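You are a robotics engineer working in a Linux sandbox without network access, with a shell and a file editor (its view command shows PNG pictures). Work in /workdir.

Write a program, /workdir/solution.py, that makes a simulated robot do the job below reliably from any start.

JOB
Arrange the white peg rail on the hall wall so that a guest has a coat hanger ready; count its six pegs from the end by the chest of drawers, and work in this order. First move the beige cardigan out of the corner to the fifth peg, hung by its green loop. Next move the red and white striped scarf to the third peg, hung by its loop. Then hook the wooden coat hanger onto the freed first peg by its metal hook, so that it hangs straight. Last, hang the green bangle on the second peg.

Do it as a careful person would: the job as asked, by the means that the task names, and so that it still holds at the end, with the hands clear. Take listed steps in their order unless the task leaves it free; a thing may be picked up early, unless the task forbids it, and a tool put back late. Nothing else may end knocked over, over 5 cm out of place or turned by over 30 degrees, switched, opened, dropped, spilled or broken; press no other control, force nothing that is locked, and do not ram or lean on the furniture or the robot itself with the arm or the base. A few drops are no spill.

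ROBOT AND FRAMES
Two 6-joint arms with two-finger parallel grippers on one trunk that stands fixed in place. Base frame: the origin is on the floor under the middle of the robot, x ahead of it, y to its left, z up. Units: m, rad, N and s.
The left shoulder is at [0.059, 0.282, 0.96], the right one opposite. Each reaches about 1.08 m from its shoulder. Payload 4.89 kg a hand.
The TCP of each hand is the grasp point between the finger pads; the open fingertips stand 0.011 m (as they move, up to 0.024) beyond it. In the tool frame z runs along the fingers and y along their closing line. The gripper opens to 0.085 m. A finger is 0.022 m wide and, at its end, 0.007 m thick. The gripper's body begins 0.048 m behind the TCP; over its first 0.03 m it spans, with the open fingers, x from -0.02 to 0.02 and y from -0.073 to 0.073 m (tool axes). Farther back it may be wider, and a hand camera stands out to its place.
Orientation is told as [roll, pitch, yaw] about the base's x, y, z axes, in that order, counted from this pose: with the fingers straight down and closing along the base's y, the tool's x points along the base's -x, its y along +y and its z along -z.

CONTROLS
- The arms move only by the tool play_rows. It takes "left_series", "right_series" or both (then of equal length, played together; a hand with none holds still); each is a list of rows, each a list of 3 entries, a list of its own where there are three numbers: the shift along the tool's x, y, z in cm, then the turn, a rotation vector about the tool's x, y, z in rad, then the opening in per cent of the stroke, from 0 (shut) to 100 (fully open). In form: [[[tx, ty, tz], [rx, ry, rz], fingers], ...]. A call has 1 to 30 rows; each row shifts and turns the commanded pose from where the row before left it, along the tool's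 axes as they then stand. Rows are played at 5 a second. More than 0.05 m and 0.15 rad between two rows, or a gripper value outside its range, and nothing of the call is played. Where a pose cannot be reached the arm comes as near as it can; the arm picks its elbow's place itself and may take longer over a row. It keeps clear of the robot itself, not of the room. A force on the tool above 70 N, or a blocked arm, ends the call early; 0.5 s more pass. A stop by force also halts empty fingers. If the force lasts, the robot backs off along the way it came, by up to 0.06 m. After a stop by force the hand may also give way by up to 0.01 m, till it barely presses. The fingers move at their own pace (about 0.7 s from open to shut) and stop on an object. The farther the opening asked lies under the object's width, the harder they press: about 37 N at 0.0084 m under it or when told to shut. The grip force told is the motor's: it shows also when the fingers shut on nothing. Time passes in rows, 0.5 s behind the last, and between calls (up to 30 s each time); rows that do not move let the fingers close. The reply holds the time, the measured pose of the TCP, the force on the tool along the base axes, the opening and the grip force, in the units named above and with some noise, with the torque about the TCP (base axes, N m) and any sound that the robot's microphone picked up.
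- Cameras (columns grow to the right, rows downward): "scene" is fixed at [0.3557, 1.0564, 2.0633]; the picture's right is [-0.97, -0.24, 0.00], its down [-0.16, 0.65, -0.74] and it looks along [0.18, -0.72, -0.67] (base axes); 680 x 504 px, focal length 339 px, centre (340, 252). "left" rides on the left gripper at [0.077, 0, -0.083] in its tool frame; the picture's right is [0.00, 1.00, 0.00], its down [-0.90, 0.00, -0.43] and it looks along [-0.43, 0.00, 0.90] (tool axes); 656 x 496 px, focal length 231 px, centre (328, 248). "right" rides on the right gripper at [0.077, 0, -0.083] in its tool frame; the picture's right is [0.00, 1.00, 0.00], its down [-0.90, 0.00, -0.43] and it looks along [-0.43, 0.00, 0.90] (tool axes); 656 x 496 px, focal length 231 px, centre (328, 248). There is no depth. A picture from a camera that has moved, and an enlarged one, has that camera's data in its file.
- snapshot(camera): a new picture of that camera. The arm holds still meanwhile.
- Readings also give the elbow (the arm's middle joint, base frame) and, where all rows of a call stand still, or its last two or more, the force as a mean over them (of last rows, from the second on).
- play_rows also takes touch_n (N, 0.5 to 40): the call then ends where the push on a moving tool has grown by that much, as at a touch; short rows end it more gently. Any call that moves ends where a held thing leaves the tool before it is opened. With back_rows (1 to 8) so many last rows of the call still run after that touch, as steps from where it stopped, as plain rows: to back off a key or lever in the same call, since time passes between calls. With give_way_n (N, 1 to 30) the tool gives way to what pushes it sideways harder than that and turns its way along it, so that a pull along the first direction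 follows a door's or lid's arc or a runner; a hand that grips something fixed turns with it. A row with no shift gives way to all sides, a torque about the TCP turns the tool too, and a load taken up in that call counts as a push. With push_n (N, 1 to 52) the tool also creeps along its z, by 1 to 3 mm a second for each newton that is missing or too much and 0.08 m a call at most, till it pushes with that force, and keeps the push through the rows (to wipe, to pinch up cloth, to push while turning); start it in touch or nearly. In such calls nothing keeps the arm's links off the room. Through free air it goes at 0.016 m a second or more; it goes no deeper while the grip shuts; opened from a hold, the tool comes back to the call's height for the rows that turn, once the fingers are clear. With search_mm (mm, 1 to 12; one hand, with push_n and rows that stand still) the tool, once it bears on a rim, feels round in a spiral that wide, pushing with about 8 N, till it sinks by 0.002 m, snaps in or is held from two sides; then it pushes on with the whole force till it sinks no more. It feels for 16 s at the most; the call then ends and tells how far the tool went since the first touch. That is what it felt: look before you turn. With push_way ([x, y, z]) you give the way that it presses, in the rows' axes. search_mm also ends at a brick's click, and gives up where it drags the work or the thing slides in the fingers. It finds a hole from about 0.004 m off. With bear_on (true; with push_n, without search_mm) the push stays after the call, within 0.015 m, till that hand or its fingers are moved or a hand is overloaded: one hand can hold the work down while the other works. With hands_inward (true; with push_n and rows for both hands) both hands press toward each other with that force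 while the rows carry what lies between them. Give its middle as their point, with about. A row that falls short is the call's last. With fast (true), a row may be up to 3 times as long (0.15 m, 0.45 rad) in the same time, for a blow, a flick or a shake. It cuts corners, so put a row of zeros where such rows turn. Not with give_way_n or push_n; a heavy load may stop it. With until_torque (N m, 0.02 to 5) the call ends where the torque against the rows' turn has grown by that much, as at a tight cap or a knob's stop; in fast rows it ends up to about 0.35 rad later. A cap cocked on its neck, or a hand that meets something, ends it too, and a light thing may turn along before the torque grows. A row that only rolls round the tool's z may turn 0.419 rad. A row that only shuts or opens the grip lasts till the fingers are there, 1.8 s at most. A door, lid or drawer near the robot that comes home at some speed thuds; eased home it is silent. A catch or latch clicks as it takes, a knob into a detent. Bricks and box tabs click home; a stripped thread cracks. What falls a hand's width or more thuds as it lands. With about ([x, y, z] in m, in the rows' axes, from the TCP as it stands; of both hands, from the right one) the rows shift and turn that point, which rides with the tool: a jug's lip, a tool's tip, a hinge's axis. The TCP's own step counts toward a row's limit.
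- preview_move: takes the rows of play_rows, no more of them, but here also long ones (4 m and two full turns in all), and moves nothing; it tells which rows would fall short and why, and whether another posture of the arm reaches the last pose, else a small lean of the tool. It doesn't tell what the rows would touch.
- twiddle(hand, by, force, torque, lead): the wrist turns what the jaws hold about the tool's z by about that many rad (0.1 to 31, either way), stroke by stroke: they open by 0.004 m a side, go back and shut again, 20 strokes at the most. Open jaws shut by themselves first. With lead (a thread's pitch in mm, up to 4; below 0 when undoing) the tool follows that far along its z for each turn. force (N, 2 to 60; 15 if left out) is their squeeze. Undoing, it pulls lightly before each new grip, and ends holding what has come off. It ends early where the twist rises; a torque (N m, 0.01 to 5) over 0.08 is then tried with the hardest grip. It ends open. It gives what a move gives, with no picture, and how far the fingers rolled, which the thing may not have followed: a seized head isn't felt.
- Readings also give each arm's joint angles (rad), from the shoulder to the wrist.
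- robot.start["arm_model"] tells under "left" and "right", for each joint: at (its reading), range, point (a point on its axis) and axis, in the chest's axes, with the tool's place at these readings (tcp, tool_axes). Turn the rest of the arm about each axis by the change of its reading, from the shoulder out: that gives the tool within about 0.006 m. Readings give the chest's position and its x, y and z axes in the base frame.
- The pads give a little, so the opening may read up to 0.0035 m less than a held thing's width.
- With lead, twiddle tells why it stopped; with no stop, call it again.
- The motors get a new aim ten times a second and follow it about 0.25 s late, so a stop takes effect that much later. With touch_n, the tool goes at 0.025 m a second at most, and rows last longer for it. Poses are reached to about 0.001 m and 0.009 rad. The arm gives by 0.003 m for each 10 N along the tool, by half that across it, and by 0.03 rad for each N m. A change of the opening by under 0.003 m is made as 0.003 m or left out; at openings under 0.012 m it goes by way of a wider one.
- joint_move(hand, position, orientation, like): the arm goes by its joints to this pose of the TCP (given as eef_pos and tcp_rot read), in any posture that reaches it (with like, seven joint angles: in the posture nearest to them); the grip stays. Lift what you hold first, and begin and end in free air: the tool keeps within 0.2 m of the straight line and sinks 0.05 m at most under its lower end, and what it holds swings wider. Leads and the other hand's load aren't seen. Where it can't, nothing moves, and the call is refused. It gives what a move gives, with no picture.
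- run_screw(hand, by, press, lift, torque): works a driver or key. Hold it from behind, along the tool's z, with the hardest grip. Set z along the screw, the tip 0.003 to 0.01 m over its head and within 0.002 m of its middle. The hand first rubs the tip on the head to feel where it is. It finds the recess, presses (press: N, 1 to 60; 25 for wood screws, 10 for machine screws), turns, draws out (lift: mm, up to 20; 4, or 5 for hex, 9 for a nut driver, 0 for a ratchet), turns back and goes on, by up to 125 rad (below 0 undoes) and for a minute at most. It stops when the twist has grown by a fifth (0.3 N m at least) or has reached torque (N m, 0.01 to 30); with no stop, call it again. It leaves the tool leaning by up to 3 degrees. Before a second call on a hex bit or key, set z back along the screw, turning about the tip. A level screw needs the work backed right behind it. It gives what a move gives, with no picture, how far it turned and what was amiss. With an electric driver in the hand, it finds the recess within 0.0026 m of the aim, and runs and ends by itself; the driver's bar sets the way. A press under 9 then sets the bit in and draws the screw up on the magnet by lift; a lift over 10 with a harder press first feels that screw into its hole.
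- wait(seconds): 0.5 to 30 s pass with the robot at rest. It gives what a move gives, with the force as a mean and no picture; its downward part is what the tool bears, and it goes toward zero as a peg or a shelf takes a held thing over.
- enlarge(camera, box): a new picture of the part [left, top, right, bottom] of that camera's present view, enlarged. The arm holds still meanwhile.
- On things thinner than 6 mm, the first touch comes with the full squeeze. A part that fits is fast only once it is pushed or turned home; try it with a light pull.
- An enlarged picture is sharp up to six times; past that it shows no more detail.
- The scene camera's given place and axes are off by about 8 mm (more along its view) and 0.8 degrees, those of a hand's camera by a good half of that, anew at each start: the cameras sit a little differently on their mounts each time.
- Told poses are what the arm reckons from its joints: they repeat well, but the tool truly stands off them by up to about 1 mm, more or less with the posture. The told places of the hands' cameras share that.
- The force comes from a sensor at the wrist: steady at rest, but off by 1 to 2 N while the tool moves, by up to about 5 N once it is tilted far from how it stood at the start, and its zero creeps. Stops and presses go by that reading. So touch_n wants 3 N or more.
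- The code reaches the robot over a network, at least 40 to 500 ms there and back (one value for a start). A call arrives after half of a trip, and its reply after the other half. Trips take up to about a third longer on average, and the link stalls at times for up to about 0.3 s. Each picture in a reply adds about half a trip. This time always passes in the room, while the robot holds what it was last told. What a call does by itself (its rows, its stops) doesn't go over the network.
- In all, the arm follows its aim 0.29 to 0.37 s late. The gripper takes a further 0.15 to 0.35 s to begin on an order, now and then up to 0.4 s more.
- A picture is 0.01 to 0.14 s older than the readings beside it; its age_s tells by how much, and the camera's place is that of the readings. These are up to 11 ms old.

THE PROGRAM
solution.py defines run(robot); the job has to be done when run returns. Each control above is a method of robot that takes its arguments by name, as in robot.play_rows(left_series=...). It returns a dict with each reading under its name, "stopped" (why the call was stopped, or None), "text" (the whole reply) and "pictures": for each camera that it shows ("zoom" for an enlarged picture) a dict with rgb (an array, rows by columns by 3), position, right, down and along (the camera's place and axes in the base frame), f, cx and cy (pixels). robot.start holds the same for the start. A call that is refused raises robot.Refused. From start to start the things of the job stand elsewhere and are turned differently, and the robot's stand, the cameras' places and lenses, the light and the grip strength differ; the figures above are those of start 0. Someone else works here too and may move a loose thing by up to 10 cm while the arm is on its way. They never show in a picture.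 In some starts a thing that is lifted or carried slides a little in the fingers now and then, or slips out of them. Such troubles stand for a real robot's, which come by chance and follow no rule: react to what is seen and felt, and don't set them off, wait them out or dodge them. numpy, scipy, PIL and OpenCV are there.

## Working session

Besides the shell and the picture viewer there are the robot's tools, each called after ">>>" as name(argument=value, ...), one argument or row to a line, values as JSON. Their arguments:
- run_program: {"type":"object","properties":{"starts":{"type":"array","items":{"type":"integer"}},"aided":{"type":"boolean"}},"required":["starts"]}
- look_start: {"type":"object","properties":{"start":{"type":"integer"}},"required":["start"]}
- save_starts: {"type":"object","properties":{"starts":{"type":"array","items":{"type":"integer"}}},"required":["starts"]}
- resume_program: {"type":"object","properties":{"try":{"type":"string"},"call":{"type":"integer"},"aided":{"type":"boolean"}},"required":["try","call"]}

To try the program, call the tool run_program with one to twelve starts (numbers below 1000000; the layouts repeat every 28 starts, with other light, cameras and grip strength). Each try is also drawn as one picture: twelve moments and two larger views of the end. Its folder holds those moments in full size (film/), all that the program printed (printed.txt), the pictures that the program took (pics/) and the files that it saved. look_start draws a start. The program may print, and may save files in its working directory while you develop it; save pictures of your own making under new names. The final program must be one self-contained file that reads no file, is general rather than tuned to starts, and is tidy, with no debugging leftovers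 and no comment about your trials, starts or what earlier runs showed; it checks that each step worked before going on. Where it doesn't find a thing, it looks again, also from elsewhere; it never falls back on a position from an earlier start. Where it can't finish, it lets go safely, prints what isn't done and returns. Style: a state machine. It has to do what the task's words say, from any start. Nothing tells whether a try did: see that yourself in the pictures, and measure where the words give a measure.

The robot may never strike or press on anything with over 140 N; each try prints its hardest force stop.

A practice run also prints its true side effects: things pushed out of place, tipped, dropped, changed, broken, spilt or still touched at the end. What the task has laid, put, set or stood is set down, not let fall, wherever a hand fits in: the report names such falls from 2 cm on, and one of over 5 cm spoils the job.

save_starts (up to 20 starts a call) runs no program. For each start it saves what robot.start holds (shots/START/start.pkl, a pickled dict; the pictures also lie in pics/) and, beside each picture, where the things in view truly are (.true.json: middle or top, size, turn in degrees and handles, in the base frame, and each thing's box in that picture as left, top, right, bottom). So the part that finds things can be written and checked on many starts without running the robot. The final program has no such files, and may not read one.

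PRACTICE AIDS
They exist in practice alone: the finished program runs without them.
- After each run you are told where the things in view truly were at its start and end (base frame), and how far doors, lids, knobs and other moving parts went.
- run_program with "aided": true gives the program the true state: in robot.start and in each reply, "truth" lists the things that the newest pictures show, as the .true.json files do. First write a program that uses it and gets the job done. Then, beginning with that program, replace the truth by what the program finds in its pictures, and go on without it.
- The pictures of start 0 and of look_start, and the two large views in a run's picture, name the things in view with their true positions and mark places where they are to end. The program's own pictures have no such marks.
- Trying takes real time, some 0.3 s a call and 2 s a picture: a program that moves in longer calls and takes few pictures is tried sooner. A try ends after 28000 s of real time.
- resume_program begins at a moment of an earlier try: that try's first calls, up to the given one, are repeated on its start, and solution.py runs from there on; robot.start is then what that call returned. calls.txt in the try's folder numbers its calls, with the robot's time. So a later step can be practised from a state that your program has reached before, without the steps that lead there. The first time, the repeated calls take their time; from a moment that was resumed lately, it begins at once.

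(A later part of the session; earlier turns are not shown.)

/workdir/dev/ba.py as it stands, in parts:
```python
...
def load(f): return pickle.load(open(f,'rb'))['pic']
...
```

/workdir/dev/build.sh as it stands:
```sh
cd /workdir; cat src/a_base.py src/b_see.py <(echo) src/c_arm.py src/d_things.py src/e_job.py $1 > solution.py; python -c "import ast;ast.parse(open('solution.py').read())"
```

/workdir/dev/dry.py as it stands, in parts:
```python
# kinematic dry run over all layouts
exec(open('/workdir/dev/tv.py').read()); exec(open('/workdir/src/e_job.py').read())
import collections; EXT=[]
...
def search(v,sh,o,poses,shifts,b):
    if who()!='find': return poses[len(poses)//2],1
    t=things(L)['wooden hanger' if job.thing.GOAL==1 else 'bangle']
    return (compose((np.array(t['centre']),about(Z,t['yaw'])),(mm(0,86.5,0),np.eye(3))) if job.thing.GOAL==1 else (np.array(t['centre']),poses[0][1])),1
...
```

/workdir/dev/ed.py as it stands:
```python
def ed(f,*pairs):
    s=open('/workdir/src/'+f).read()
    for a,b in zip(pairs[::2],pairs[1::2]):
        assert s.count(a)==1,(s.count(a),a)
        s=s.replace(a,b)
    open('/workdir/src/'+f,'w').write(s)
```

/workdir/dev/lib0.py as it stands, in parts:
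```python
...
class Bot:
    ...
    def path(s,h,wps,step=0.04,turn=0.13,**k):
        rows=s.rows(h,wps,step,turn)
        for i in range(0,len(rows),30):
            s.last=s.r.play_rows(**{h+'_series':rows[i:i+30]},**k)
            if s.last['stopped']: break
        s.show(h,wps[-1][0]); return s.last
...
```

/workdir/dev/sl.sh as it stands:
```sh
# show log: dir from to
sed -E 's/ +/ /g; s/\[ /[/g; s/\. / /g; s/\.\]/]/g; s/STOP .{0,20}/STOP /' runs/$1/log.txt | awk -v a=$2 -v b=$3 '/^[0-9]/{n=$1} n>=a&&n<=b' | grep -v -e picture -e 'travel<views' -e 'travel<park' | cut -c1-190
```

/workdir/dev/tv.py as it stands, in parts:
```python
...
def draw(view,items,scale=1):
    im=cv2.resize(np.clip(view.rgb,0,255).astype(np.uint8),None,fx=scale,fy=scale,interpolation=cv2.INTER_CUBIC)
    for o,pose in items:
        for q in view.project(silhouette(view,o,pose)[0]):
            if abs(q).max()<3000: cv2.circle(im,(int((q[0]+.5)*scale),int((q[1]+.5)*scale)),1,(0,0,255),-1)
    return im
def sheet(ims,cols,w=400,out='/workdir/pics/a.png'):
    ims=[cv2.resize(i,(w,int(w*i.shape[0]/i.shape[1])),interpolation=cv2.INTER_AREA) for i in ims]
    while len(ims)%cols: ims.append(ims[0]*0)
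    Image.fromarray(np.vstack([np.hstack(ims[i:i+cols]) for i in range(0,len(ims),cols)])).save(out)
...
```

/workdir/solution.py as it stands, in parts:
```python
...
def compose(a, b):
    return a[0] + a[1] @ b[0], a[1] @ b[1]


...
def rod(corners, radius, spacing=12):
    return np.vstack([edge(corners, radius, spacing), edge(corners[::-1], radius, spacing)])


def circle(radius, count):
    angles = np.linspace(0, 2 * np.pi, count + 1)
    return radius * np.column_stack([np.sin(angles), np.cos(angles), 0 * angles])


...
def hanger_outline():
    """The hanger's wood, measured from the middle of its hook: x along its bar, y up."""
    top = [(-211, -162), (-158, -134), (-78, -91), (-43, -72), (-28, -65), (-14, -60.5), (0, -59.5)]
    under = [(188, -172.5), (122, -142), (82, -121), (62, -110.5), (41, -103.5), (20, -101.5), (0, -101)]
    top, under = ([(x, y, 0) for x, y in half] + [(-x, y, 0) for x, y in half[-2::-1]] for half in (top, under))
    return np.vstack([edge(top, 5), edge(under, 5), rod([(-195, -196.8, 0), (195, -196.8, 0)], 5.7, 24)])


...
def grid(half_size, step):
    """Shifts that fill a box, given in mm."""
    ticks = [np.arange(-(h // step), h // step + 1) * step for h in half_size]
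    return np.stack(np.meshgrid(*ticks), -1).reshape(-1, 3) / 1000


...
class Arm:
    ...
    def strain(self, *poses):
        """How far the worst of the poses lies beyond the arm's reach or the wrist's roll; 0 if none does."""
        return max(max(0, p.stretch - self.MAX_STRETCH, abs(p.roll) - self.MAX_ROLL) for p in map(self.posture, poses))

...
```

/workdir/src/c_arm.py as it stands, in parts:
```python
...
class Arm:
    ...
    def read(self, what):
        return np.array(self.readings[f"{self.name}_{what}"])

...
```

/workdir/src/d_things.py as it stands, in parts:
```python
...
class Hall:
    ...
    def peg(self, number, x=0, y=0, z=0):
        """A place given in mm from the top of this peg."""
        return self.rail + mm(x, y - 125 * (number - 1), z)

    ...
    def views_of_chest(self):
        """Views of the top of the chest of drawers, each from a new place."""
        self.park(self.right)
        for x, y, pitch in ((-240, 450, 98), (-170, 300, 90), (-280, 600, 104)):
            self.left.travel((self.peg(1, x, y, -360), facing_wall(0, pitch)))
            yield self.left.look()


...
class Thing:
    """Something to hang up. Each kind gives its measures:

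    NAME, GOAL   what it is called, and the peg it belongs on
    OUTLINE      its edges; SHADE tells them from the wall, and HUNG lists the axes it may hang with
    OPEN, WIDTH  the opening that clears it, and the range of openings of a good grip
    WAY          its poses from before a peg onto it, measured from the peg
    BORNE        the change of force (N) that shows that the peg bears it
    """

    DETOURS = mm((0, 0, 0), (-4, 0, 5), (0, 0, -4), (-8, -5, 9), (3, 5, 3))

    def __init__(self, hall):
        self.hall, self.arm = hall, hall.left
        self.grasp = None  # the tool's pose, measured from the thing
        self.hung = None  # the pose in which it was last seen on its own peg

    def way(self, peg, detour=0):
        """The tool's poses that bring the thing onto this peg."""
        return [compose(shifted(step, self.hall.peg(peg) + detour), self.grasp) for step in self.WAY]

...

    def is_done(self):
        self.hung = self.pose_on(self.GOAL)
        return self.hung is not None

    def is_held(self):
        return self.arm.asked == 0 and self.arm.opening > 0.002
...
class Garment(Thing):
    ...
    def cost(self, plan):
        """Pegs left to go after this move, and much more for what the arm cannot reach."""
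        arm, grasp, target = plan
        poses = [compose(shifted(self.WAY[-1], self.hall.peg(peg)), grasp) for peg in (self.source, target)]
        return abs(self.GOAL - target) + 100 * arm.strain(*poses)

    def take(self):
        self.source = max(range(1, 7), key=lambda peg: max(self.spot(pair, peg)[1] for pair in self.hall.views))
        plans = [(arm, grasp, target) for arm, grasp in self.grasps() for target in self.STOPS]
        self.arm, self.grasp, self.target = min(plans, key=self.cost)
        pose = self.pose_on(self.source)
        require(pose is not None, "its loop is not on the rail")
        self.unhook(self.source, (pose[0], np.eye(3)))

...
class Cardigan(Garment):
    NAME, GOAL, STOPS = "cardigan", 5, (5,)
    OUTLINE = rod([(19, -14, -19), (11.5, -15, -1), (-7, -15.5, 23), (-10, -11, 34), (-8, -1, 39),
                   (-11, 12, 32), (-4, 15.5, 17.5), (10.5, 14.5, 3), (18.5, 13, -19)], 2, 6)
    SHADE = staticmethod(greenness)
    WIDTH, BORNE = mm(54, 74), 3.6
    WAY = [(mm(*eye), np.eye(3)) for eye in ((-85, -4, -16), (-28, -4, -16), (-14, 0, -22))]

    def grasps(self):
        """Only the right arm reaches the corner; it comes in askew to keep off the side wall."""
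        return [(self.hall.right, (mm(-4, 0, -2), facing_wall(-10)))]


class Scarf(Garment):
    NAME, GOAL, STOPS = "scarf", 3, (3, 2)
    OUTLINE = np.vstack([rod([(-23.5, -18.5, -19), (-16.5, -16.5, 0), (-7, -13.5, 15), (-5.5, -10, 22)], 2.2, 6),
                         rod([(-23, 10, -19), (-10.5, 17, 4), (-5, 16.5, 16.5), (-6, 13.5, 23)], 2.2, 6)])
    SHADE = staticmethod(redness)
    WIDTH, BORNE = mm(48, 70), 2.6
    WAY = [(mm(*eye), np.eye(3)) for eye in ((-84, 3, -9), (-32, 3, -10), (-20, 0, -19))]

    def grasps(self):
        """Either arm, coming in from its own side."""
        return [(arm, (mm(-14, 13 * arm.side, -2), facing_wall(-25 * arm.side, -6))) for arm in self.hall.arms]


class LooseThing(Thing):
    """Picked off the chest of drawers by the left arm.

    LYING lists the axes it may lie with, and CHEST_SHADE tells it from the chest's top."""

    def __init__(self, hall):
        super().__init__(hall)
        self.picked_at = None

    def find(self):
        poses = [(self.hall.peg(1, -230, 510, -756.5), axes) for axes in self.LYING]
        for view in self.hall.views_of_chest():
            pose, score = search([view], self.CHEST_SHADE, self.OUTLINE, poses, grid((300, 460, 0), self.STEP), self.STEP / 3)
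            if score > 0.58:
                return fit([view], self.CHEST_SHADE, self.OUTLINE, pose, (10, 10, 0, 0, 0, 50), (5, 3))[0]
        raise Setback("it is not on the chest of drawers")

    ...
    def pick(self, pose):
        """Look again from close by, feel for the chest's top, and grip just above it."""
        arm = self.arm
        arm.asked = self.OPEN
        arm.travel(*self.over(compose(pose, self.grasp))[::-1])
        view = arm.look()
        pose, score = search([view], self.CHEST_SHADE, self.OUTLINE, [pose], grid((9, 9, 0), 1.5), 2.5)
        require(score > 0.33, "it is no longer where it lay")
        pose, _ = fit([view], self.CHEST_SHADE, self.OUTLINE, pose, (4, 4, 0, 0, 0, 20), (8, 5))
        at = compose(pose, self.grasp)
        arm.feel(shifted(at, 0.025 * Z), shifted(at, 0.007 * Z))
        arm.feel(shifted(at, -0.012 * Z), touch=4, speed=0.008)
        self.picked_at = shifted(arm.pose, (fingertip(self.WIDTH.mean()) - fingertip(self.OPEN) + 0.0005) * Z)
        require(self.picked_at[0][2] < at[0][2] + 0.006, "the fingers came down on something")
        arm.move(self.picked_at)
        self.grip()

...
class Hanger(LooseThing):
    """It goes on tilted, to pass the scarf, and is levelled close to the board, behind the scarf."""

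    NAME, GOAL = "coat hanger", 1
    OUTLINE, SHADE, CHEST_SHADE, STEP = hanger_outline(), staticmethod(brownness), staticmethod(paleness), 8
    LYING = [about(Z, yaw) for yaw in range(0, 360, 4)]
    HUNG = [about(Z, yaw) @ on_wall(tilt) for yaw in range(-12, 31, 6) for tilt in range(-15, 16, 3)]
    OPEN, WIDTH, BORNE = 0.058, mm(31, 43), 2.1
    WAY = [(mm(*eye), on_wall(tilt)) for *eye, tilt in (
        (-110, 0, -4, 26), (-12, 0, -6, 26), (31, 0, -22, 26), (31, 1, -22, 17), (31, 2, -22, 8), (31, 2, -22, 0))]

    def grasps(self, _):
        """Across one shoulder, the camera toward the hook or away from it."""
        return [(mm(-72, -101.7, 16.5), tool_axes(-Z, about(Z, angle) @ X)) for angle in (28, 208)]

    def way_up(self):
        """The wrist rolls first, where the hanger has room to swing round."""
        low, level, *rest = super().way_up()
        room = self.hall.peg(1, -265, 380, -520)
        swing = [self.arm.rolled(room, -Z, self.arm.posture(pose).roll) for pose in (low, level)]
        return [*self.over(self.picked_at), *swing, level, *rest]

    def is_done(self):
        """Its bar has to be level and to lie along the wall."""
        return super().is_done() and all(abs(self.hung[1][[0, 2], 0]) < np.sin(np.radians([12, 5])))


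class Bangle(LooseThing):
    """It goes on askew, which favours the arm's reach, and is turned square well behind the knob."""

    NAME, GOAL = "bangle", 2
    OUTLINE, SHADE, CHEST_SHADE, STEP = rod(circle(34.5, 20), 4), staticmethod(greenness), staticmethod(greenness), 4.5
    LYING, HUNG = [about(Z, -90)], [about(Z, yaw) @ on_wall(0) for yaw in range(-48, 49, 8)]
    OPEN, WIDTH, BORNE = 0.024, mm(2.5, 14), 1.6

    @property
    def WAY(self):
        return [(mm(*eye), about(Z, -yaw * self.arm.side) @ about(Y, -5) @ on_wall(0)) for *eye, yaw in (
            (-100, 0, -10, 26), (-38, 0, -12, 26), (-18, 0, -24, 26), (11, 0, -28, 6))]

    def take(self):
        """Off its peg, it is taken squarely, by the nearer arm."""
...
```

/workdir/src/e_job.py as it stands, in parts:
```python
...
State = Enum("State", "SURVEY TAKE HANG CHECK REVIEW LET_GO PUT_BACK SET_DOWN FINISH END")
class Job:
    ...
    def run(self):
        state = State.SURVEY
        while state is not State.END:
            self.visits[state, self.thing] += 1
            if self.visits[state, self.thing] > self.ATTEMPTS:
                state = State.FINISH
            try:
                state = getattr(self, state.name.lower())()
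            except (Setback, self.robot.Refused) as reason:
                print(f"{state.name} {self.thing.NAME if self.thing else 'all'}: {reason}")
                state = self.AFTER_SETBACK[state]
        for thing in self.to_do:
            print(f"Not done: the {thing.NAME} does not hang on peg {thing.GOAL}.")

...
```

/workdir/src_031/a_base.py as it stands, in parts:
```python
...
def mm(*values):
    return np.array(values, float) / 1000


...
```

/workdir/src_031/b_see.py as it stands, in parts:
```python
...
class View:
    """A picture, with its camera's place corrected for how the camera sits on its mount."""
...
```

>>> resume_program(
  try="039_start78",
  call=46,
  aided=true,
)

```text
start 78: the program ran to its end; ended at 110 s after 1 calls; force stops 0; side effects: scarf on hook is still touched; picture: runs/040_start78/film.png
truly, at the start (base frame, m): cardigan middle [0.751, -0.51, 1.118], turned 86.0 degrees; fifth peg rail hook top [0.796, -0.357, 1.563], turned -90.0 degrees; scarf middle [0.783, 0.132, 1.116], turned -90.0 degrees; third peg rail hook top [0.796, -0.107, 1.563], turned -90.0 degrees; wooden hanger middle [0.489, 0.52, 0.807], turned 90.0 degrees; left peg rail hook top [0.796, 0.143, 1.563], turned -90.0 degrees; bangle middle [0.773, 0.306, 0.806], turned -104.0 degrees; second peg rail hook top [0.796, 0.018, 1.563], turned -90.0 degrees
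truly, at the end (base frame, m): cardigan middle [0.755, -0.384, 1.116], turned 89.0 degrees; fifth peg rail hook top [0.796, -0.357, 1.563], turned -90.0 degrees; scarf middle [0.718, -0.092, 1.125], turned -83.0 degrees; third peg rail hook top [0.796, -0.107, 1.563], turned -90.0 degrees; wooden hanger middle [0.489, 0.52, 0.807], turned 90.0 degrees; left peg rail hook top [0.796, 0.143, 1.563], turned -90.0 degrees; bangle middle [0.773, 0.306, 0.806], turned -104.0 degrees; second peg rail hook top [0.796, 0.018, 1.563], turned -90.0 degrees
[{'name': 'scarf', 'centre': [0.719, -0.093, 1.125], 'size': [0.198, 0.864, 0.133], 'yaw': -83.0, 'tilt': 107, 'foot_top_z': [0.675, 1.575], 'handles': [[0.677, -0.092, 1.487]]}]
```

```bash
cd /workdir && cat > /tmp/x.py <<'E'

def run(robot):
    r=robot.snapshot(camera='right'); r=robot.snapshot(camera='left')
E
bash dev/build.sh /tmp/x.py
```

```text
(no output)
```

>>> resume_program(
  try="039_start78",
  call=20,
  aided=true,
)

```text
start 78: the program ran to its end; ended at 53 s after 2 calls; force stops 0; side effects: cardigan on hook is still touched; picture: runs/041_start78/film.png
truly, at the start (base frame, m): cardigan middle [0.751, -0.51, 1.118], turned 86.0 degrees; fifth peg rail hook top [0.796, -0.357, 1.563], turned -90.0 degrees; scarf middle [0.783, 0.132, 1.116], turned -90.0 degrees; third peg rail hook top [0.796, -0.107, 1.563], turned -90.0 degrees; wooden hanger middle [0.489, 0.52, 0.807], turned 90.0 degrees; left peg rail hook top [0.796, 0.143, 1.563], turned -90.0 degrees; bangle middle [0.773, 0.306, 0.806], turned -104.0 degrees; second peg rail hook top [0.796, 0.018, 1.563], turned -90.0 degrees
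truly, at the end (base frame, m): cardigan middle [0.692, -0.389, 1.13], turned 89.0 degrees; fifth peg rail hook top [0.796, -0.357, 1.563], turned -90.0 degrees; scarf middle [0.783, 0.132, 1.116], turned -90.0 degrees; third peg rail hook top [0.796, -0.107, 1.563], turned -90.0 degrees; wooden hanger middle [0.489, 0.52, 0.807], turned 90.0 degrees; left peg rail hook top [0.796, 0.143, 1.563], turned -90.0 degrees; bangle middle [0.773, 0.306, 0.806], turned -104.0 degrees; second peg rail hook top [0.796, 0.018, 1.563], turned -90.0 degrees
```

```bash
cd /workdir && ls runs/040_start78/pics runs/041_start78/pics; cat > dev/t11.py <<'E'
exec(open('/workdir/dev/tv.py').read())
P1,rail,ml,mr=pickle.load(open('/workdir/runs/039_start78/cal.pkl','rb')); ims=[]
for d,cam,m,K,e in (('040','left',ml,Scarf,mm(-84.7,-247,-8.4)),('041','right',mr,Cardigan,mm(-86,-504,-16))):
    f=sorted(x for x in glob.glob(f'/workdir/runs/{d}_start78/pics/*{cam}.json'))[-1]
    P=json.load(open(f)); P['rgb']=np.array(Image.open(f[:-4]+'png').convert('RGB')); v=View(P,m)
    ims.append(np.ascontiguousarray(draw(v,[(K.OUTLINE,(P1+e,np.eye(3)))],2)[::-1,::-1][200:900,306:1006]))
sheet(ims,2,600)
E
python dev/t11.py
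```

```text
runs/040_start78/pics:
063_left.json
063_left.png

runs/041_start78/pics:
028_right.json
028_right.png
029_left.json
029_left.png
```

View /workdir/pics/a.png

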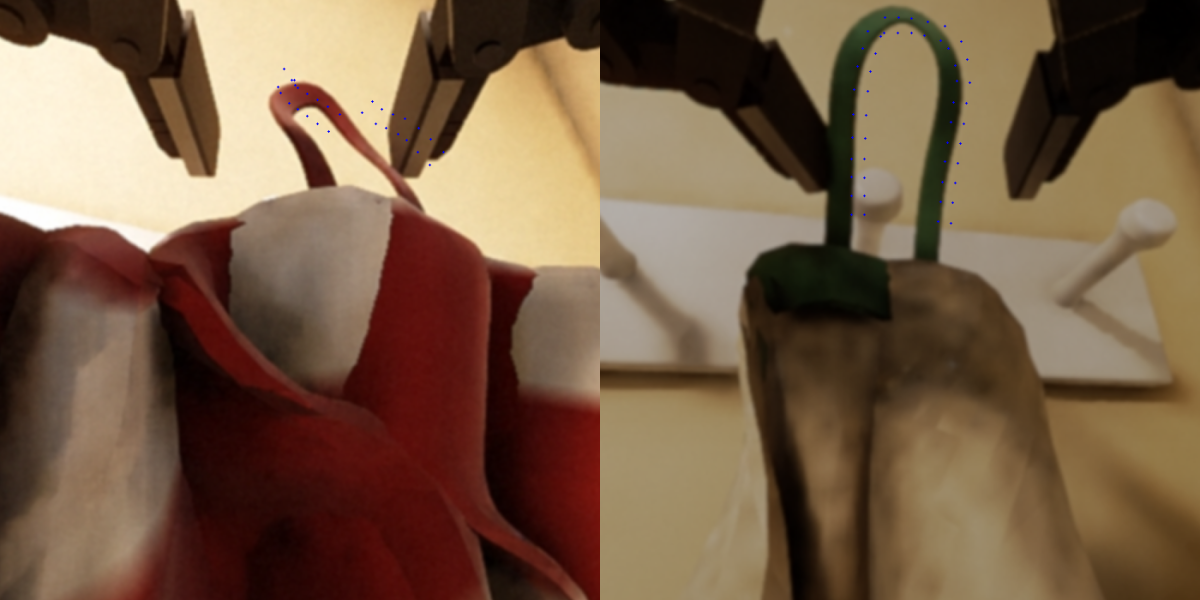

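```bash
cd /workdir && python - <<'E'
import sys; sys.path.insert(0,'dev')
from ed import ed
ed('d_things.py','((-85, -4, -16), (-28, -4, -16), (-14, 0, -22))','((-85, -4, -16), (-23, -4, -16), (-15, 0, -22))',
'((-84, 3, -9), (-32, 3, -10), (-20, 0, -19))','((-84, 3, -8), (-22, 3, -10), (-17, 0, -19))',
'WIDTH, BORNE = mm(54, 74), 3.6','WIDTH, BORNE, SEATED = mm(54, 74), 3.6, -31',
'WIDTH, BORNE = mm(48, 70), 2.6','WIDTH, BORNE, SEATED = mm(48, 70), 2.6, -26',
'OPEN, WIDTH, BORNE = 0.058, mm(31, 43), 2.1','OPEN, WIDTH, BORNE, SEATED = 0.058, mm(31, 43), 2.1, -26',
'OPEN, WIDTH, BORNE = 0.024, mm(2.5, 14), 1.6','OPEN, WIDTH, BORNE, SEATED = 0.024, mm(2.5, 14), 1.6, 3',
'(11, 0, -28, 6)','(13, 0, -28, 6)',
'''
    def is_done(self):
        """It has to hang on the inner half of the peg."""
        return super().is_done() and self.hung[0][0] > self.hall.rail[0] + 0.003
''','',
'''
    def is_done(self):
        """The loop has to lie behind the crest of the knob."""
        return super().is_done() and self.hung[0][0] > self.hall.rail[0] - 0.037
''','',
'        return self.hung is not None\n','        return self.hung is not None and self.hung[0][0] > self.hall.peg(self.GOAL, self.SEATED)[0]\n',
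'''shows that the peg bears it
    """

''','''shows that the peg bears it
    SEATED       how far along the peg (mm) its eye has to end at least, to be safely behind the knob
    """

    LIKENESS = 0.45
''',
'''    OUTLINE, SHADE, CHEST_SHADE, STEP = hanger_outline(), staticmethod(brownness), staticmethod(paleness), 8
''','''    OUTLINE, STEP, LIKENESS = hanger_outline(), 8, 0.3
    SHADE, CHEST_SHADE = staticmethod(brownness), staticmethod(paleness)
''',
'''    OUTLINE, SHADE, CHEST_SHADE, STEP = rod(circle(34.5, 20), 4), staticmethod(greenness), staticmethod(greenness), 4.5
''','''    OUTLINE, STEP = rod(circle(34.5, 20), 4), 4.5
    SHADE = CHEST_SHADE = staticmethod(greenness)
''',
'(31, 1, -22, 17), (31, 2, -22, 8), (31, 2, -22, 0)','(31, 0, -22, 17), (31, 0, -22, 8), (31, -1, -22, 0)',
'''    LYING lists the axes it may lie with, and CHEST_SHADE tells it from the chest's top."""''',
'''    LYING lists the axes it may lie with, CHEST_SHADE tells it from the chest's top,
    and STEP (mm) is how finely that top is searched for it."""''',
'''        for view in self.hall.views_of_chest():
            pose, score = search([view], self.CHEST_SHADE, self.OUTLINE, poses, grid((300, 460, 0), self.STEP), self.STEP / 3)
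''','''        shifts = grid((300, 460, 0), self.STEP)
        for view in self.hall.views_of_chest():
            pose, score = search([view], self.CHEST_SHADE, self.OUTLINE, poses, shifts, self.STEP / 3)
''',
'''    def take(self):
        pose = self.hung or self.find()
        self.grasp = min(self.grasps(pose), key=lambda grasp: self.arm.strain(compose(pose, grasp)))
''','''    def cost(self, at):
        """The arm's strain in this pose of the tool, and how far its camera stands too close to the wall."""
        beyond_camera = at[0] + 0.08 * at[1][:, 0]
        return self.arm.strain(at) + max(0, beyond_camera[0] - self.hall.rail[0])

    def take(self):
        pose = self.hung or self.find()
        self.grasp = min(self.grasps(pose), key=lambda grasp: self.cost(compose(pose, grasp)))
''','score > 0.33','score > 0.28')
ed('d_things.py','beyond_camera = at','camera = at','beyond_camera[0]','camera[0]')
ed('e_job.py','''                state = State.FINISH
''','''                if state is State.LET_GO:
                    break  # a hand that is still caught stays where it is, open
                state = State.FINISH
''')
for f in ('a_base','b_see','c_arm','d_things','e_job'):
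    s=open(f'src/{f}.py').read().strip('\n')+'\n'; open(f'src/{f}.py','w').write(s if f=='a_base' else '\n\n'+s)
E
sed -i 's/ <(echo)//' dev/build.sh; python dev/dry.py | grep -c Not; bash dev/build.sh; awk 'length>120' solution.py; python -m pyflakes solution.py 2>&1 | head; bash dev/build.sh dev/log.py
```

```text
0
python3.13: No module named pyflakes
```

>>> run_program(
  starts=[78,82,84,87,91,92,98,104],
  aided=true,
)

```text
start 78: the program ran to its end; ended at 348 s after 137 calls; force stops 0; side effects: none; picture: runs/042_start78/film.png
truly, at the start (base frame, m): cardigan middle [0.751, -0.51, 1.118], turned 86.0 degrees; fifth peg rail hook top [0.796, -0.357, 1.563], turned -90.0 degrees; scarf middle [0.783, 0.132, 1.116], turned -90.0 degrees; third peg rail hook top [0.796, -0.107, 1.563], turned -90.0 degrees; wooden hanger middle [0.489, 0.52, 0.807], turned 90.0 degrees; left peg rail hook top [0.796, 0.143, 1.563], turned -90.0 degrees; bangle middle [0.773, 0.306, 0.806], turned -104.0 degrees; second peg rail hook top [0.796, 0.018, 1.563], turned -90.0 degrees
truly, at the end (base frame, m): cardigan middle [0.76, -0.384, 1.118], turned 96.0 degrees; fifth peg rail hook top [0.796, -0.357, 1.563], turned -90.0 degrees; scarf middle [0.781, -0.115, 1.116], turned -90.0 degrees; third peg rail hook top [0.796, -0.107, 1.563], turned -90.0 degrees; wooden hanger middle [0.822, 0.141, 1.446], turned -90.0 degrees; left peg rail hook top [0.796, 0.143, 1.563], turned -90.0 degrees; bangle middle [0.811, 0.017, 1.53], turned -100.0 degrees; second peg rail hook top [0.796, 0.018, 1.563], turned -90.0 degrees

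start 82: the program ran to its end; ended at 351 s after 135 calls; force stops 0; side effects: none; picture: runs/042_start82/film.png
truly, at the start (base frame, m): cardigan middle [0.701, -0.56, 1.118], turned 86.0 degrees; fifth peg rail hook top [0.746, -0.408, 1.563], turned -90.0 degrees; scarf middle [0.733, 0.082, 1.116], turned -90.0 degrees; third peg rail hook top [0.746, -0.158, 1.563], turned -90.0 degrees; wooden hanger middle [0.439, 0.47, 0.807], turned 90.0 degrees; left peg rail hook top [0.746, 0.092, 1.563], turned -90.0 degrees; bangle middle [0.617, 0.457, 0.806], turned -178.0 degrees; second peg rail hook top [0.746, -0.033, 1.563], turned -90.0 degrees
truly, at the end (base frame, m): cardigan middle [0.703, -0.434, 1.115], turned 86.0 degrees; fifth peg rail hook top [0.746, -0.408, 1.563], turned -90.0 degrees; scarf middle [0.731, -0.165, 1.115], turned -90.0 degrees; third peg rail hook top [0.746, -0.158, 1.563], turned -90.0 degrees; wooden hanger middle [0.771, 0.092, 1.446], turned -90.0 degrees; left peg rail hook top [0.746, 0.092, 1.563], turned -90.0 degrees; bangle middle [0.758, -0.032, 1.528], turned 157.0 degrees; second peg rail hook top [0.746, -0.033, 1.563], turned -90.0 degrees

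start 84: the program ran to its end; ended at 344 s after 147 calls; force stops 0; side effects: none; picture: runs/042_start84/film.png
truly, at the start (base frame, m): cardigan middle [0.701, -0.56, 1.118], turned 86.0 degrees; fifth peg rail hook top [0.746, -0.408, 1.563], turned -90.0 degrees; scarf middle [0.733, 0.082, 1.116], turned -90.0 degrees; third peg rail hook top [0.746, -0.158, 1.563], turned -90.0 degrees; wooden hanger middle [0.482, 0.591, 0.807], turned -174.0 degrees; left peg rail hook top [0.746, 0.092, 1.563], turned -90.0 degrees; bangle middle [0.625, 0.269, 0.806], turned -104.0 degrees; second peg rail hook top [0.746, -0.033, 1.563], turned -90.0 degrees
truly, at the end (base frame, m): cardigan middle [0.703, -0.433, 1.115], turned 86.0 degrees; fifth peg rail hook top [0.746, -0.408, 1.563], turned -90.0 degrees; scarf middle [0.733, -0.159, 1.116], turned -89.0 degrees; third peg rail hook top [0.746, -0.158, 1.563], turned -90.0 degrees; wooden hanger middle [0.771, 0.092, 1.446], turned -90.0 degrees; left peg rail hook top [0.746, 0.092, 1.563], turned -90.0 degrees; bangle middle [0.763, -0.032, 1.528], turned -100.0 degrees; second peg rail hook top [0.746, -0.033, 1.563], turned -90.0 degrees
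truly, parts that move: speaker key slides from 0 (shut) to 4 (open) mm: -0 at the start, -0 to -0 on the way, -0 at the end; play key slides from 0 (shut) to 4 (open) mm: -0 at the start, -0 to -0 on the way, -0 at the end; erase key slides from 0 (shut) to 4 (open) mm: -0 at the start, -0 to -0 on the way, -0 at the end; phone six key slides from 0 (shut) to 4 (open) mm: -0 at the start, -0 to -0 on the way, -0 at the end; phone three key slides from 0 (shut) to 4 (open) mm: -0 at the start, -0 to -0 on the way, -0 at the end; phone nine key slides from 0 (shut) to 4 (open) mm: -0 at the start, -0 to -0 on the way, -0 at the end; phone pound key slides from 0 (shut) to 4 (open) mm: -0 at the start, -0 to -0 on the way, -0 at the end
TAKE bangle: it is no longer where it lay

start 87: the program ran to its end; ended at 438 s after 182 calls; force stops 0; side effects: none; picture: runs/042_start87/film.png
truly, at the start (base frame, m): cardigan middle [0.701, -0.51, 1.118], turned 86.0 degrees; fifth peg rail hook top [0.746, -0.357, 1.563], turned -90.0 degrees; scarf middle [0.733, 0.132, 1.116], turned -90.0 degrees; third peg rail hook top [0.746, -0.107, 1.563], turned -90.0 degrees; wooden hanger middle [0.538, 0.737, 0.807], turned 155.0 degrees; left peg rail hook top [0.746, 0.143, 1.563], turned -90.0 degrees; bangle middle [0.39, 0.393, 0.806], turned -7.0 degrees; second peg rail hook top [0.746, 0.018, 1.563], turned -90.0 degrees
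truly, at the end (base frame, m): cardigan middle [0.702, -0.382, 1.112], turned 85.0 degrees; fifth peg rail hook top [0.746, -0.357, 1.563], turned -90.0 degrees; scarf middle [0.729, -0.117, 1.116], turned -89.0 degrees; third peg rail hook top [0.746, -0.107, 1.563], turned -90.0 degrees; wooden hanger middle [0.769, 0.142, 1.446], turned -91.0 degrees; left peg rail hook top [0.746, 0.143, 1.563], turned -90.0 degrees; bangle middle [0.762, 0.018, 1.528], turned -91.0 degrees; second peg rail hook top [0.746, 0.018, 1.563], turned -90.0 degrees
truly, parts that move: hall chest top right drawer slides from 0 (shut) to 320 (open) mm: 0 at the start, 0 to 0 on the way, 0 at the end; speaker key slides from 0 (shut) to 4 (open) mm: -0 at the start, -0 to -0 on the way, -0 at the end; play key slides from 0 (shut) to 4 (open) mm: -0 at the start, -0 to -0 on the way, -0 at the end; erase key slides from 0 (shut) to 4 (open) mm: -0 at the start, -0 to -0 on the way, -0 at the end; phone three key slides from 0 (shut) to 4 (open) mm: -0 at the start, -0 to -0 on the way, -0 at the end; phone six key slides from 0 (shut) to 4 (open) mm: -0 at the start, -0 to -0 on the way, -0 at the end; phone nine key slides from 0 (shut) to 4 (open) mm: -0 at the start, -0 to -0 on the way, -0 at the end; hall chest middle right drawer slides from 0 (shut) to 320 (open) mm: 0 at the start, 0 to 0 on the way, 0 at the end
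HANG coat hanger: the left arm did not get through: stopped in row 7 (left hand): the held thing left the tool; the commanded pose is now the measured one
HANG bangle: the left arm did not get through: stopped in row 10 (left hand): the held thing left the tool; the commanded pose is now the measured one

start 91: the program ran to its end; ended at 323 s after 149 calls; force stops 0; side effects: none; picture: runs/042_start91/film.png
truly, at the start (base frame, m): cardigan middle [0.751, -0.46, 1.118], turned 86.0 degrees; fifth peg rail hook top [0.796, -0.307, 1.563], turned -90.0 degrees; scarf middle [0.783, 0.182, 1.116], turned -90.0 degrees; third peg rail hook top [0.796, -0.057, 1.563], turned -90.0 degrees; wooden hanger middle [0.489, 0.57, 0.807], turned 90.0 degrees; left peg rail hook top [0.796, 0.193, 1.563], turned -90.0 degrees; bangle middle [0.724, 0.481, 0.806], turned -119.0 degrees; second peg rail hook top [0.796, 0.068, 1.563], turned -90.0 degrees
truly, at the end (base frame, m): cardigan middle [0.753, -0.335, 1.114], turned 87.0 degrees; fifth peg rail hook top [0.796, -0.307, 1.563], turned -90.0 degrees; scarf middle [0.784, -0.062, 1.117], turned -90.0 degrees; third peg rail hook top [0.796, -0.057, 1.563], turned -90.0 degrees; wooden hanger middle [0.82, 0.192, 1.446], turned -91.0 degrees; left peg rail hook top [0.796, 0.193, 1.563], turned -90.0 degrees; bangle middle [0.809, 0.069, 1.528], turned -94.0 degrees; second peg rail hook top [0.796, 0.068, 1.563], turned -90.0 degrees
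TAKE bangle: it is no longer where it lay

start 92: the program ran to its end; ended at 326 s after 136 calls; force stops 0; side effects: none; picture: runs/042_start92/film.png
truly, at the start (base frame, m): cardigan middle [0.751, -0.56, 1.118], turned 86.0 degrees; fifth peg rail hook top [0.796, -0.408, 1.563], turned -90.0 degrees; scarf middle [0.783, 0.082, 1.116], turned -90.0 degrees; third peg rail hook top [0.796, -0.158, 1.563], turned -90.0 degrees; wooden hanger middle [0.475, 0.539, 0.807], turned -77.0 degrees; left peg rail hook top [0.796, 0.092, 1.563], turned -90.0 degrees; bangle middle [0.72, 0.413, 0.806], turned 48.0 degrees; second peg rail hook top [0.796, -0.033, 1.563], turned -90.0 degrees
truly, at the end (base frame, m): cardigan middle [0.753, -0.432, 1.115], turned 86.0 degrees; fifth peg rail hook top [0.796, -0.408, 1.563], turned -90.0 degrees; scarf middle [0.783, -0.165, 1.115], turned -90.0 degrees; third peg rail hook top [0.796, -0.158, 1.563], turned -90.0 degrees; wooden hanger middle [0.82, 0.091, 1.446], turned -91.0 degrees; left peg rail hook top [0.796, 0.092, 1.563], turned -90.0 degrees; bangle middle [0.81, -0.032, 1.528], turned 83.0 degrees; second peg rail hook top [0.796, -0.033, 1.563], turned -90.0 degrees
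truly, parts that move: erase key slides from 0 (shut) to 4 (open) mm: -0 at the start, -0 to -0 on the way, -0 at the end; play key slides from 0 (shut) to 4 (open) mm: -0 at the start, -0 to -0 on the way, -0 at the end; speaker key slides from 0 (shut) to 4 (open) mm: -0 at the start, -0 to -0 on the way, -0 at the end

start 98: the program ran to its end; ended at 617 s after 250 calls; force stops 0; side effects: none; picture: runs/042_start98/film.png
truly, at the start (base frame, m): cardigan middle [0.851, -0.61, 1.118], turned 86.0 degrees; fifth peg rail hook top [0.896, -0.457, 1.563], turned -90.0 degrees; scarf middle [0.883, 0.032, 1.116], turned -90.0 degrees; third peg rail hook top [0.896, -0.207, 1.563], turned -90.0 degrees; wooden hanger middle [0.583, 0.406, 0.807], turned 94.0 degrees; left peg rail hook top [0.896, 0.043, 1.563], turned -90.0 degrees; bangle middle [0.785, 0.499, 0.806], turned 46.0 degrees; second peg rail hook top [0.896, -0.082, 1.563], turned -90.0 degrees
truly, at the end (base frame, m): cardigan middle [0.852, -0.483, 1.113], turned 86.0 degrees; fifth peg rail hook top [0.896, -0.457, 1.563], turned -90.0 degrees; scarf middle [0.883, -0.213, 1.116], turned -91.0 degrees; third peg rail hook top [0.896, -0.207, 1.563], turned -90.0 degrees; wooden hanger middle [0.921, 0.042, 1.446], turned -91.0 degrees; left peg rail hook top [0.896, 0.043, 1.563], turned -90.0 degrees; bangle middle [0.905, -0.083, 1.529], turned 88.0 degrees; second peg rail hook top [0.896, -0.082, 1.563], turned -90.0 degrees
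TAKE bangle: it is no longer where it lay

start 104: the program ran to its end; ended at 299 s after 134 calls; force stops 0; side effects: none; picture: runs/042_start104/film.png
truly, at the start (base frame, m): cardigan middle [0.801, -0.51, 1.118], turned 86.0 degrees; fifth peg rail hook top [0.846, -0.357, 1.563], turned -90.0 degrees; scarf middle [0.833, 0.132, 1.116], turned -90.0 degrees; third peg rail hook top [0.846, -0.107, 1.563], turned -90.0 degrees; wooden hanger middle [0.598, 0.668, 0.807], turned 172.0 degrees; left peg rail hook top [0.846, 0.143, 1.563], turned -90.0 degrees; bangle middle [0.734, 0.339, 0.806], turned -171.0 degrees; second peg rail hook top [0.846, 0.018, 1.563], turned -90.0 degrees
truly, at the end (base frame, m): cardigan middle [0.804, -0.384, 1.116], turned 88.0 degrees; fifth peg rail hook top [0.846, -0.357, 1.563], turned -90.0 degrees; scarf middle [0.834, -0.109, 1.117], turned -90.0 degrees; third peg rail hook top [0.846, -0.107, 1.563], turned -90.0 degrees; wooden hanger middle [0.868, 0.141, 1.446], turned -91.0 degrees; left peg rail hook top [0.846, 0.143, 1.563], turned -90.0 degrees; bangle middle [0.874, 0.015, 1.528], turned -87.0 degrees; second peg rail hook top [0.846, 0.018, 1.563], turned -90.0 degrees
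truly, parts that move: hall chest top right drawer slides from 0 (shut) to 320 (open) mm: 0 at the start, 0 to 0 on the way, 0 at the end; speaker key slides from 0 (shut) to 4 (open) mm: -0 at the start, -0 to -0 on the way, -0 at the end; play key slides from 0 (shut) to 4 (open) mm: -0 at the start, -0 to -0 on the way, -0 at the end; hall chest middle right drawer slides from 0 (shut) to 320 (open) mm: 0 at the start, 0 to 0 on the way, 0 at the end; erase key slides from 0 (shut) to 4 (open) mm: -0 at the start, -0 to -0 on the way, -0 at the end; phone three key slides from 0 (shut) to 4 (open) mm: -0 at the start, -0 to -0 on the way, -0 at the end; phone six key slides from 0 (shut) to 4 (open) mm: -0 at the start, -0 to -0 on the way, -0 at the end; phone nine key slides from 0 (shut) to 4 (open) mm: -0 at the start, -0 to -0 on the way, -0 at the end
```

```bash
cd /workdir && python dev/sm.py 042; bash dev/sl.sh 042_start98 116 170 | grep -v -e search -e ' fit meas' | cut -c1-135; bash dev/sl.sh 042_start78 19 30 | cut -c1-135
```

```text
042_start104 R-1,-2,-0 .75 (-28,-1,-28) G64.1 STOP@22:feel<hook_on<hang S6/7N .70 (-16,-1,-35) .97 (-14,-1,-28) G58.3 S5/4N .95 (-14,1,-28) f.90 p.55 G37.3 m.41 slide[2,-2,-0 -7,-3,-1]e[4,1,1] S7/5N .66 (27,-3,-29 t1.2 h241) f.91 p.94 G8.8 m.66 slide[-1,-0,-2 2,0,3]e[-3,-4,1] S0/4N .85 (28,-4,-35 y3) .70 .95 .68 (26,-2,-29 t1.1 -90.7])
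042_start78 R-0,0,-0 .70 (-25,1,-28) G66.0 STOP@22:feel<hook_on<hang S7/8N .56 (-20,4,-28) .97 (-12,-1,-27) G58.4 S5/7N .97 (-13,2,-28) f.82 p.58 G37.6 m.59 slide[1,2,-2 13,-6,-1]e[1,2,2] S8/4N .86 (31,-1,-29 t0.7 h234) f.97 p.94 G6.4 m.60 slide[-0,-1,-5 0,2,0]e[-2,3,-0] S3/3N .89 (15,-0,-32 y-8) .59 .97 .87 (29,-1,-29 t0.8 -89.2])
042_start82 R-1,-0,-2 .81 (-27,-0,-29) G64.0 S6/5N .77 (-16,2,-34) .97 (-13,-1,-29) G59.2 S7/3N .97 (-15,2,-29) f.76 p.56 G37.2 m.56 slide[0,-0,1 -1,-1,0]e[3,0,-1] S7/2N .88 (29,-1,-31 t0.1 h233) f.98 p.93 G9.6 m.66 slide[-2,-2,-1 1,1,-4]e[1,0,-0] STOP@109:feel<hook_on<hang S1/3N .89 (11,0,-35 y-6) .75 .97 .88 (28,-1,-31 t0.1 -89.9])
042_start84 R-1,1,0 .77 (-28,2,-28) G64.0 STOP@22:feel<hook_on<hang S11/5N .73 (-16,2,-33) .97 (-15,0,-28) G59.3 S6/7N .97 (-15,4,-28) f.92 p.54 G37.2 m.49 slide[4,-1,1 -1,-1,0]e[1,1,1] S8/4N .83 (25,-0,-29 t0.4 h234) f.94 p.11 f.98 p.95 G6.8 m.63 slide[-1,-1,-0 -1,1,0]e[-1,1,1] S2/3N .87 (15,2,-34 y-9) .72 .94 .82 (26,0,-29 t0.2 -90.3])
042_start87 R-2,0,0 .80 (-28,0,-27) G64.0 S8/7N .75 (-14,3,-34) .97 (-15,0,-28) G58.2 S6/4N .97 (-15,2,-28) f.90 p.67 G37.1 STOP@72:move<travel<hang .08 .06 .08 f.91 p.64 G37.1 m.44 slide[2,-1,1 -1,-1,0]e[2,-0,0] S8/4N .82 (29,0,-28 t-0.0 h235) f.98 p.95 G8.0 STOP@128:move<travel<hang .23 .20 .18 f.98 p.96 G9.3 m.66 slide[-0,1,-4 3,1,-1]e[-1,2,2] STOP@156:feel<hook_on<hang S1/4N .88 (14,2,-34 y-6) .71 .97 .80 (29,-0,-29 t-0.0 -89.9])
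042_start91 R-2,-1,1 .80 (-29,-1,-27) G63.9 S12/5N .72 (-16,-0,-33) .97 (-16,0,-27) G58.8 S7/7N .96 (-15,2,-27) f.87 p.65 G37.2 m.45 slide[2,-0,2 -1,-1,0]e[3,-0,0] S9/4N .84 (27,-0,-28 t0.3 h233) f.91 p.08 f.67 p.95 G7.2 m.68 slide[0,-1,1 -0,1,-0]e[-0,-1,2] S2/3N .88 (11,1,-33 y3) .73 .97 .82 (27,-1,-28 t0.4 -90.3])
042_start92 R-1,-0,-0 .83 (-27,-1,-28) G64.0 S8/6N .76 (-16,2,-33) .98 (-15,-0,-28) G58.9 S7/3N .97 (-14,3,-28) f.90 p.50 G37.1 m.52 slide[-0,-1,1 -2,-1,-0]e[2,1,1] S7/4N .83 (27,-2,-28 t0.8 h236) f.88 p.92 G9.6 m.71 slide[2,-1,-1 1,1,3]e[-0,0,1] STOP@110:feel<hook_on<hang S1/5N .89 (11,0,-33 y0) .74 .96 .83 (26,-2,-28 t0.8 -90.4])
042_start98 R-0,1,-1 .77 (-28,-0,-28) G64.0 S9/9N .73 (-12,2,-37) .98 (-14,-1,-30) G58.0 S10/4N .98 (-15,1,-30) f.86 p.62 G37.2 m.51 slide[0,-1,1 -1,-2,0]e[4,2,0] S7/4N .79 (26,0,-30 t0.6 h235) f.98 p.19 f.98 p.92 G9.6 m.67 slide[-1,-0,-0 0,0,0]e[0,2,2] STOP@132:feel<hook_on<hang S1/4N .90 (-15,4,-30 y-20) G10.0 m.66 slide[1,-1,6 1,-7,-0]e[2,0,1] STOP@154:feel<hook_on<hang STOP@155:feel<hook_on<hang S0/2N .85 (-18,-3,-31 y18) G10.0 m.66 slide[-5,0,10 -0,21,0]e[5,1,3] STOP@177:feel<hook_on<hang S0/3N .96 (-37,-4,-24 y24) G10.8 STOP@192:feel<thread<unhook m.79 slide[-8,-2,6 2,22,-0]e[5,-2,1] S2/2N .86 (-16,-3,-31 y18) G10.0 m.63 slide[-3,-1,7 0,5,-0]e[3,0,0] STOP@225:feel<hook_on<hang S2/3N .87 (7,-1,-34 y3) .72 .98 .79 (29,0,-30 t0.5 -90.8])
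 fit find<take<take 1.00 [-183 394.1 -757.3] [0 0 -90] | true [-184 393.5 -757 ] 47.0 0 h12
119 291s r move<travel<watch [-280.4 -329.2 -21.2] F [-1.9 -3.3 -0.3] op 85.3 | true [-184 393.5 -757 ] 47.0 0 h12 
120 295s l move<travel<pick [-216.8 393.5 -687.9] F [0 0 -0.4] op 24.4 | true [-184 393.5 -757 ] 47.0 0 h12 
 fit pick<take<take 0.82 [-183.8 392.6 -757.3] [0 0 -89.9] | true [-184 393.5 -757 ] 47.0 0 h12
122 299s l feel<pick<take [-217.8 392.4 -731.4] F [0.1 -0.3 0.3] op 24.4 | true [-184 393.5 -757 ] 47.0 0 h12 
123 301s l feel<pick<take [-217.7 392.2 -739.5] F [-0.2 -0.6 0.6] op 24.4 | true [-184 393.5 -757 ] 47.0 0 h12 STOP ft hand): the force
124 302s l move<pick<take [-217.8 392.3 -738.6] F [-0.2 -1 -0.2] op 24.4 | true [-184 393.5 -757 ] 47.0 0 h12 
125 304s l grip<grip<pick [-217.8 392.3 -738.5] F [-0.3 -0.9 -0.1] op 9.6 | true [-185 391.5 -757 ] 44.0 0 h12 
126 311s l move<travel<hang [-177.9 -27 -103.2] F [-0.3 -3.1 0.7] op 9.6 | true [-163 -34.5 -69 ] 72.0 94 h105 
127 313s l move<travel<hang [-116.1 -120.6 -48.1] F [-1.3 -3.3 0.9] op 9.2 | true [-103 -129.5 -14 ] 70.0 95 h105 
 slide [-0.7 -0.3 -0.4] [0 0 0] middle [-102.5 -128 -12.4] | true [-103 -129.5 -14 ] 70.0 95 h105
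130 315s l move<hook_on<hang [-113.7 -116 -46.8] F [0.2 -2.8 0.9] op 9.2 | true [-101 -124.5 -13 ] 70.0 95 h105 
131 319s l feel<thread<hook_on [-52.4 -117 -48.6] F [-1.1 -3.1 0.5] op 9.2 | true [-39 -125.5 -15 ] 70.0 95 h105 
132 321s l feel<hook_on<hang [-36.2 -117.9 -57.2] F [-0.4 -3.3 0.5] op 9.2 | true [-22 -127.5 -23 ] 69.0 94 h104 STOP ft hand): the for
133 323s l force<settle<hook_on [-36.6 -118 -57.7] F [-0.3 -2.9 0.9] op 9.2 | true [-23 -126.5 -24 ] 69.0 93 h105 
134 325s l force<settle [-37.6 -117.6 -58.3] F [2 -5.1 5 ] op 9.2 | true [-23 -126.5 -24 ] 68.0 92 h104 
135 327s l grip<release<hook_on [-37.6 -117.6 -58.3] F [0.2 -3.2 1.2] op 24.4 | true [-14 -123.5 -31 ] 66.0 88 h104 
136 332s l feel<withdraw<release [-135 -69.4 -68.1] F [-0.5 -3 1.2] op 24.4 | true [-14 -123.5 -31 ] 66.0 88 h104 
 fit pose_on<is_done<check 0.88 [-15.4 -120.6 -30.5] [87.3 -0.1 -110.4] | true [-14 -123.5 -31 ] 66.0 88 h104
142 344s l move<travel<watch [-279.3 80.9 -19.9] F [-0.4 -2.3 1.1] op 24.4 | true [-14 -123.5 -31 ] 66.0 88 h104 
143 348s r move<travel<unhook [-96.9 -121.2 -64.7] F [-2.6 -3.4 0 ] op 24.4 | true [-14 -123.5 -31 ] 66.0 88 h104 
144 352s r feel<unhook<take [-26.8 -119.9 -65.1] F [-2.8 -2.9 0 ] op 24.4 | true [-14 -123.5 -31 ] 66.0 88 h104 
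145 354s r grip<grip<unhook [-27.2 -121.3 -63 ] F [-2.2 -5 3.7] op 10.0 | true [-10 -122.5 -30 ] 80.0 87 h105 
146 356s r feel<unhook<take [-26.8 -118.8 -60.6] F [-2.8 -3.3 -0.7] op 9.6 | true [-10 -118.5 -28 ] 83.0 89 h105 
147 363s r feel<thread<unhook [-26 -128.5 -60 ] F [-2.4 -2.8 -1.2] op 9.6 | true [-14 -122.5 -26 ] 114.0 95 h106 
148 365s r feel<thread<unhook [-46.4 -128.1 -48.4] F [-2.3 -2.9 -1.4] op 9.6 | true [-35 -121.5 -15 ] 114.0 95 h105 
149 368s r feel<thread<unhook [-108.9 -128.7 -45.8] F [-2.5 -3.1 -1.5] op 9.6 | true [-97 -122.5 -12 ] 115.0 95 h106 
 slide [1 -1.3 6 ] [0.7 -7.2 -0.3] middle [-95 -122.2 -11.3] | true [-97 -122.5 -12 ] 115.0 95 h106
152 371s r move<hook_on<hang [-112.6 -132.5 -45.9] F [-2.2 -2.7 -1.9] op 9.6 | true [-102 -124.5 -12 ] 122.0 95 h106 
153 375s r feel<thread<hook_on [-51.6 -132.9 -46.9] F [-2.2 -2.5 -1.8] op 9.6 | true [-41 -125.5 -13 ] 122.0 96 h106 
154 377s r feel<hook_on<hang [-35.5 -131.7 -56.2] F [-2.1 -2.1 1.2] op 9.6 | true [-26 -123.5 -22 ] 124.0 96 h106 STOP ght hand): the f
155 379s r feel<hook_on<hang [-32.1 -131.5 -56.4] F [-1.4 -1.2 1.1] op 9.6 | true [-22 -124.5 -22 ] 120.0 96 h105 STOP ght hand): the f
156 381s r force<settle<hook_on [-33.1 -130.9 -56.9] F [0.1 -1.3 1.8] op 9.6 | true [-22 -123.5 -23 ] 119.0 95 h105 
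157 383s r force<settle [-32.9 -130.8 -57.4] F [-0.3 0.1 3.7] op 10.0 | true [-22 -123.5 -24 ] 118.0 95 h105 
158 385s r grip<release<hook_on [-32.6 -130.6 -57.7] F [-2.2 -2.9 -1.6] op 23.6 | true [-15 -126.5 -31 ] 107.0 88 h104 
159 390s r feel<withdraw<release [-128.3 -186.9 -69.7] F [-1.9 -2.7 -1.6] op 23.6 | true [-15 -126.5 -31 ] 106.0 88 h104 
 fit pose_on<is_done<check 0.85 [-18 -128 -30.7] [87.4 0.3 -71.9] | true [-15 -126.5 -31 ] 106.0 88 h104
165 402s l move<travel<watch [-280.4 80.5 -21.1] F [-0.7 -2.6 0.6] op 24.4 | true [-15 -126.5 -31 ] 106.0 88 h104 
166 406s r move<travel<unhook [-99.1 -127.5 -65 ] F [-2.8 -3.2 -0.2] op 23.6 | true [-15 -126.5 -31 ] 106.0 88 h104 
167 410s r feel<unhook<take [-30.5 -127.6 -64.7] F [-2.9 -3.5 -0.3] op 23.6 | true [-15 -126.5 -31 ] 106.0 88 h104 
168 412s r grip<grip<unhook [-31.3 -127.4 -63 ] F [-2 -2.6 4.2] op 10.0 | true [-15 -126.5 -31 ] 105.0 87 h104 
169 414s r feel<unhook<take [-29.6 -128.4 -60.1] F [-2.6 -3.4 -0.5] op 9.6 | true [-14 -128.5 -28 ] 106.0 89 h104 
170 421s r feel<thread<unhook [-26.1 -127.5 -60.4] F [-1.9 -1.5 -0.4] op 9.6 | true [-15 -121.5 -27 ] 135.0 94 h104 
19 50s r feel<thread<unhook [-89.3 -628.4 -18.2] F [1.3 0.7 -5.7] op 66.0 | true [-106 -657.5 -433 ] 89.0 93 h919 
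20 54s r move<hook_on<hang [-88.7 -503.9 -18.1] F [1.2 0.4 -5.8] op 62.4 | true [-99 -529.5 -434 ] 93.0 92 h919 
21 58s r feel<thread<hook_on [-28.2 -504.1 -18.1] F [0.6 1.2 -5.3] op 61.2 | true [-36 -528.5 -434 ] 96.0 92 h919 
22 59s r feel<hook_on<hang [-23.3 -501.6 -21.7] F [0.5 1.3 -5.5] op 61.2 | true [-36 -525.5 -438 ] 96.0 92 h919 STOP ght hand): the for
23 61s r force<settle<hook_on [-23.4 -501.7 -21.4] F [0.5 1.3 -5.4] op 61.2 | true [-35 -525.5 -437 ] 96.0 92 h919 
24 63s r force<settle [-23.3 -501.9 -23.1] F [0.5 1 -4.6] op 61.2 | true [-36 -526.5 -439 ] 96.0 92 h920 
25 65s r force<settle [-23.4 -501.8 -24.3] F [0.3 1.2 -5.1] op 61.2 | true [-36 -526.5 -441 ] 96.0 92 h919 
26 66s r force<settle [-23.6 -502 -26 ] F [0.3 0.7 -4.8] op 61.2 | true [-36 -526.5 -442 ] 96.0 92 h920 
27 68s r force<settle [-23.3 -501.8 -27.4] F [0.3 1 -4.4] op 61.2 | true [-36 -526.5 -444 ] 96.0 92 h919 
28 70s r force<settle [-23.4 -501.9 -28.4] F [0.8 1 -2.6] op 61.2 | true [-36 -526.5 -445 ] 96.0 92 h919 
29 72s r force<settle [-23.5 -501.9 -28.4] F [1.8 0.9 2.1] op 61.2 | true [-36 -525.5 -445 ] 96.0 92 h919 
30 74s r grip<release<hook_on [-23.4 -501.9 -28.4] F [0.8 0.8 -0.5] op 85.2 | true [-36 -526.5 -445 ] 96.0 92 h919 
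```

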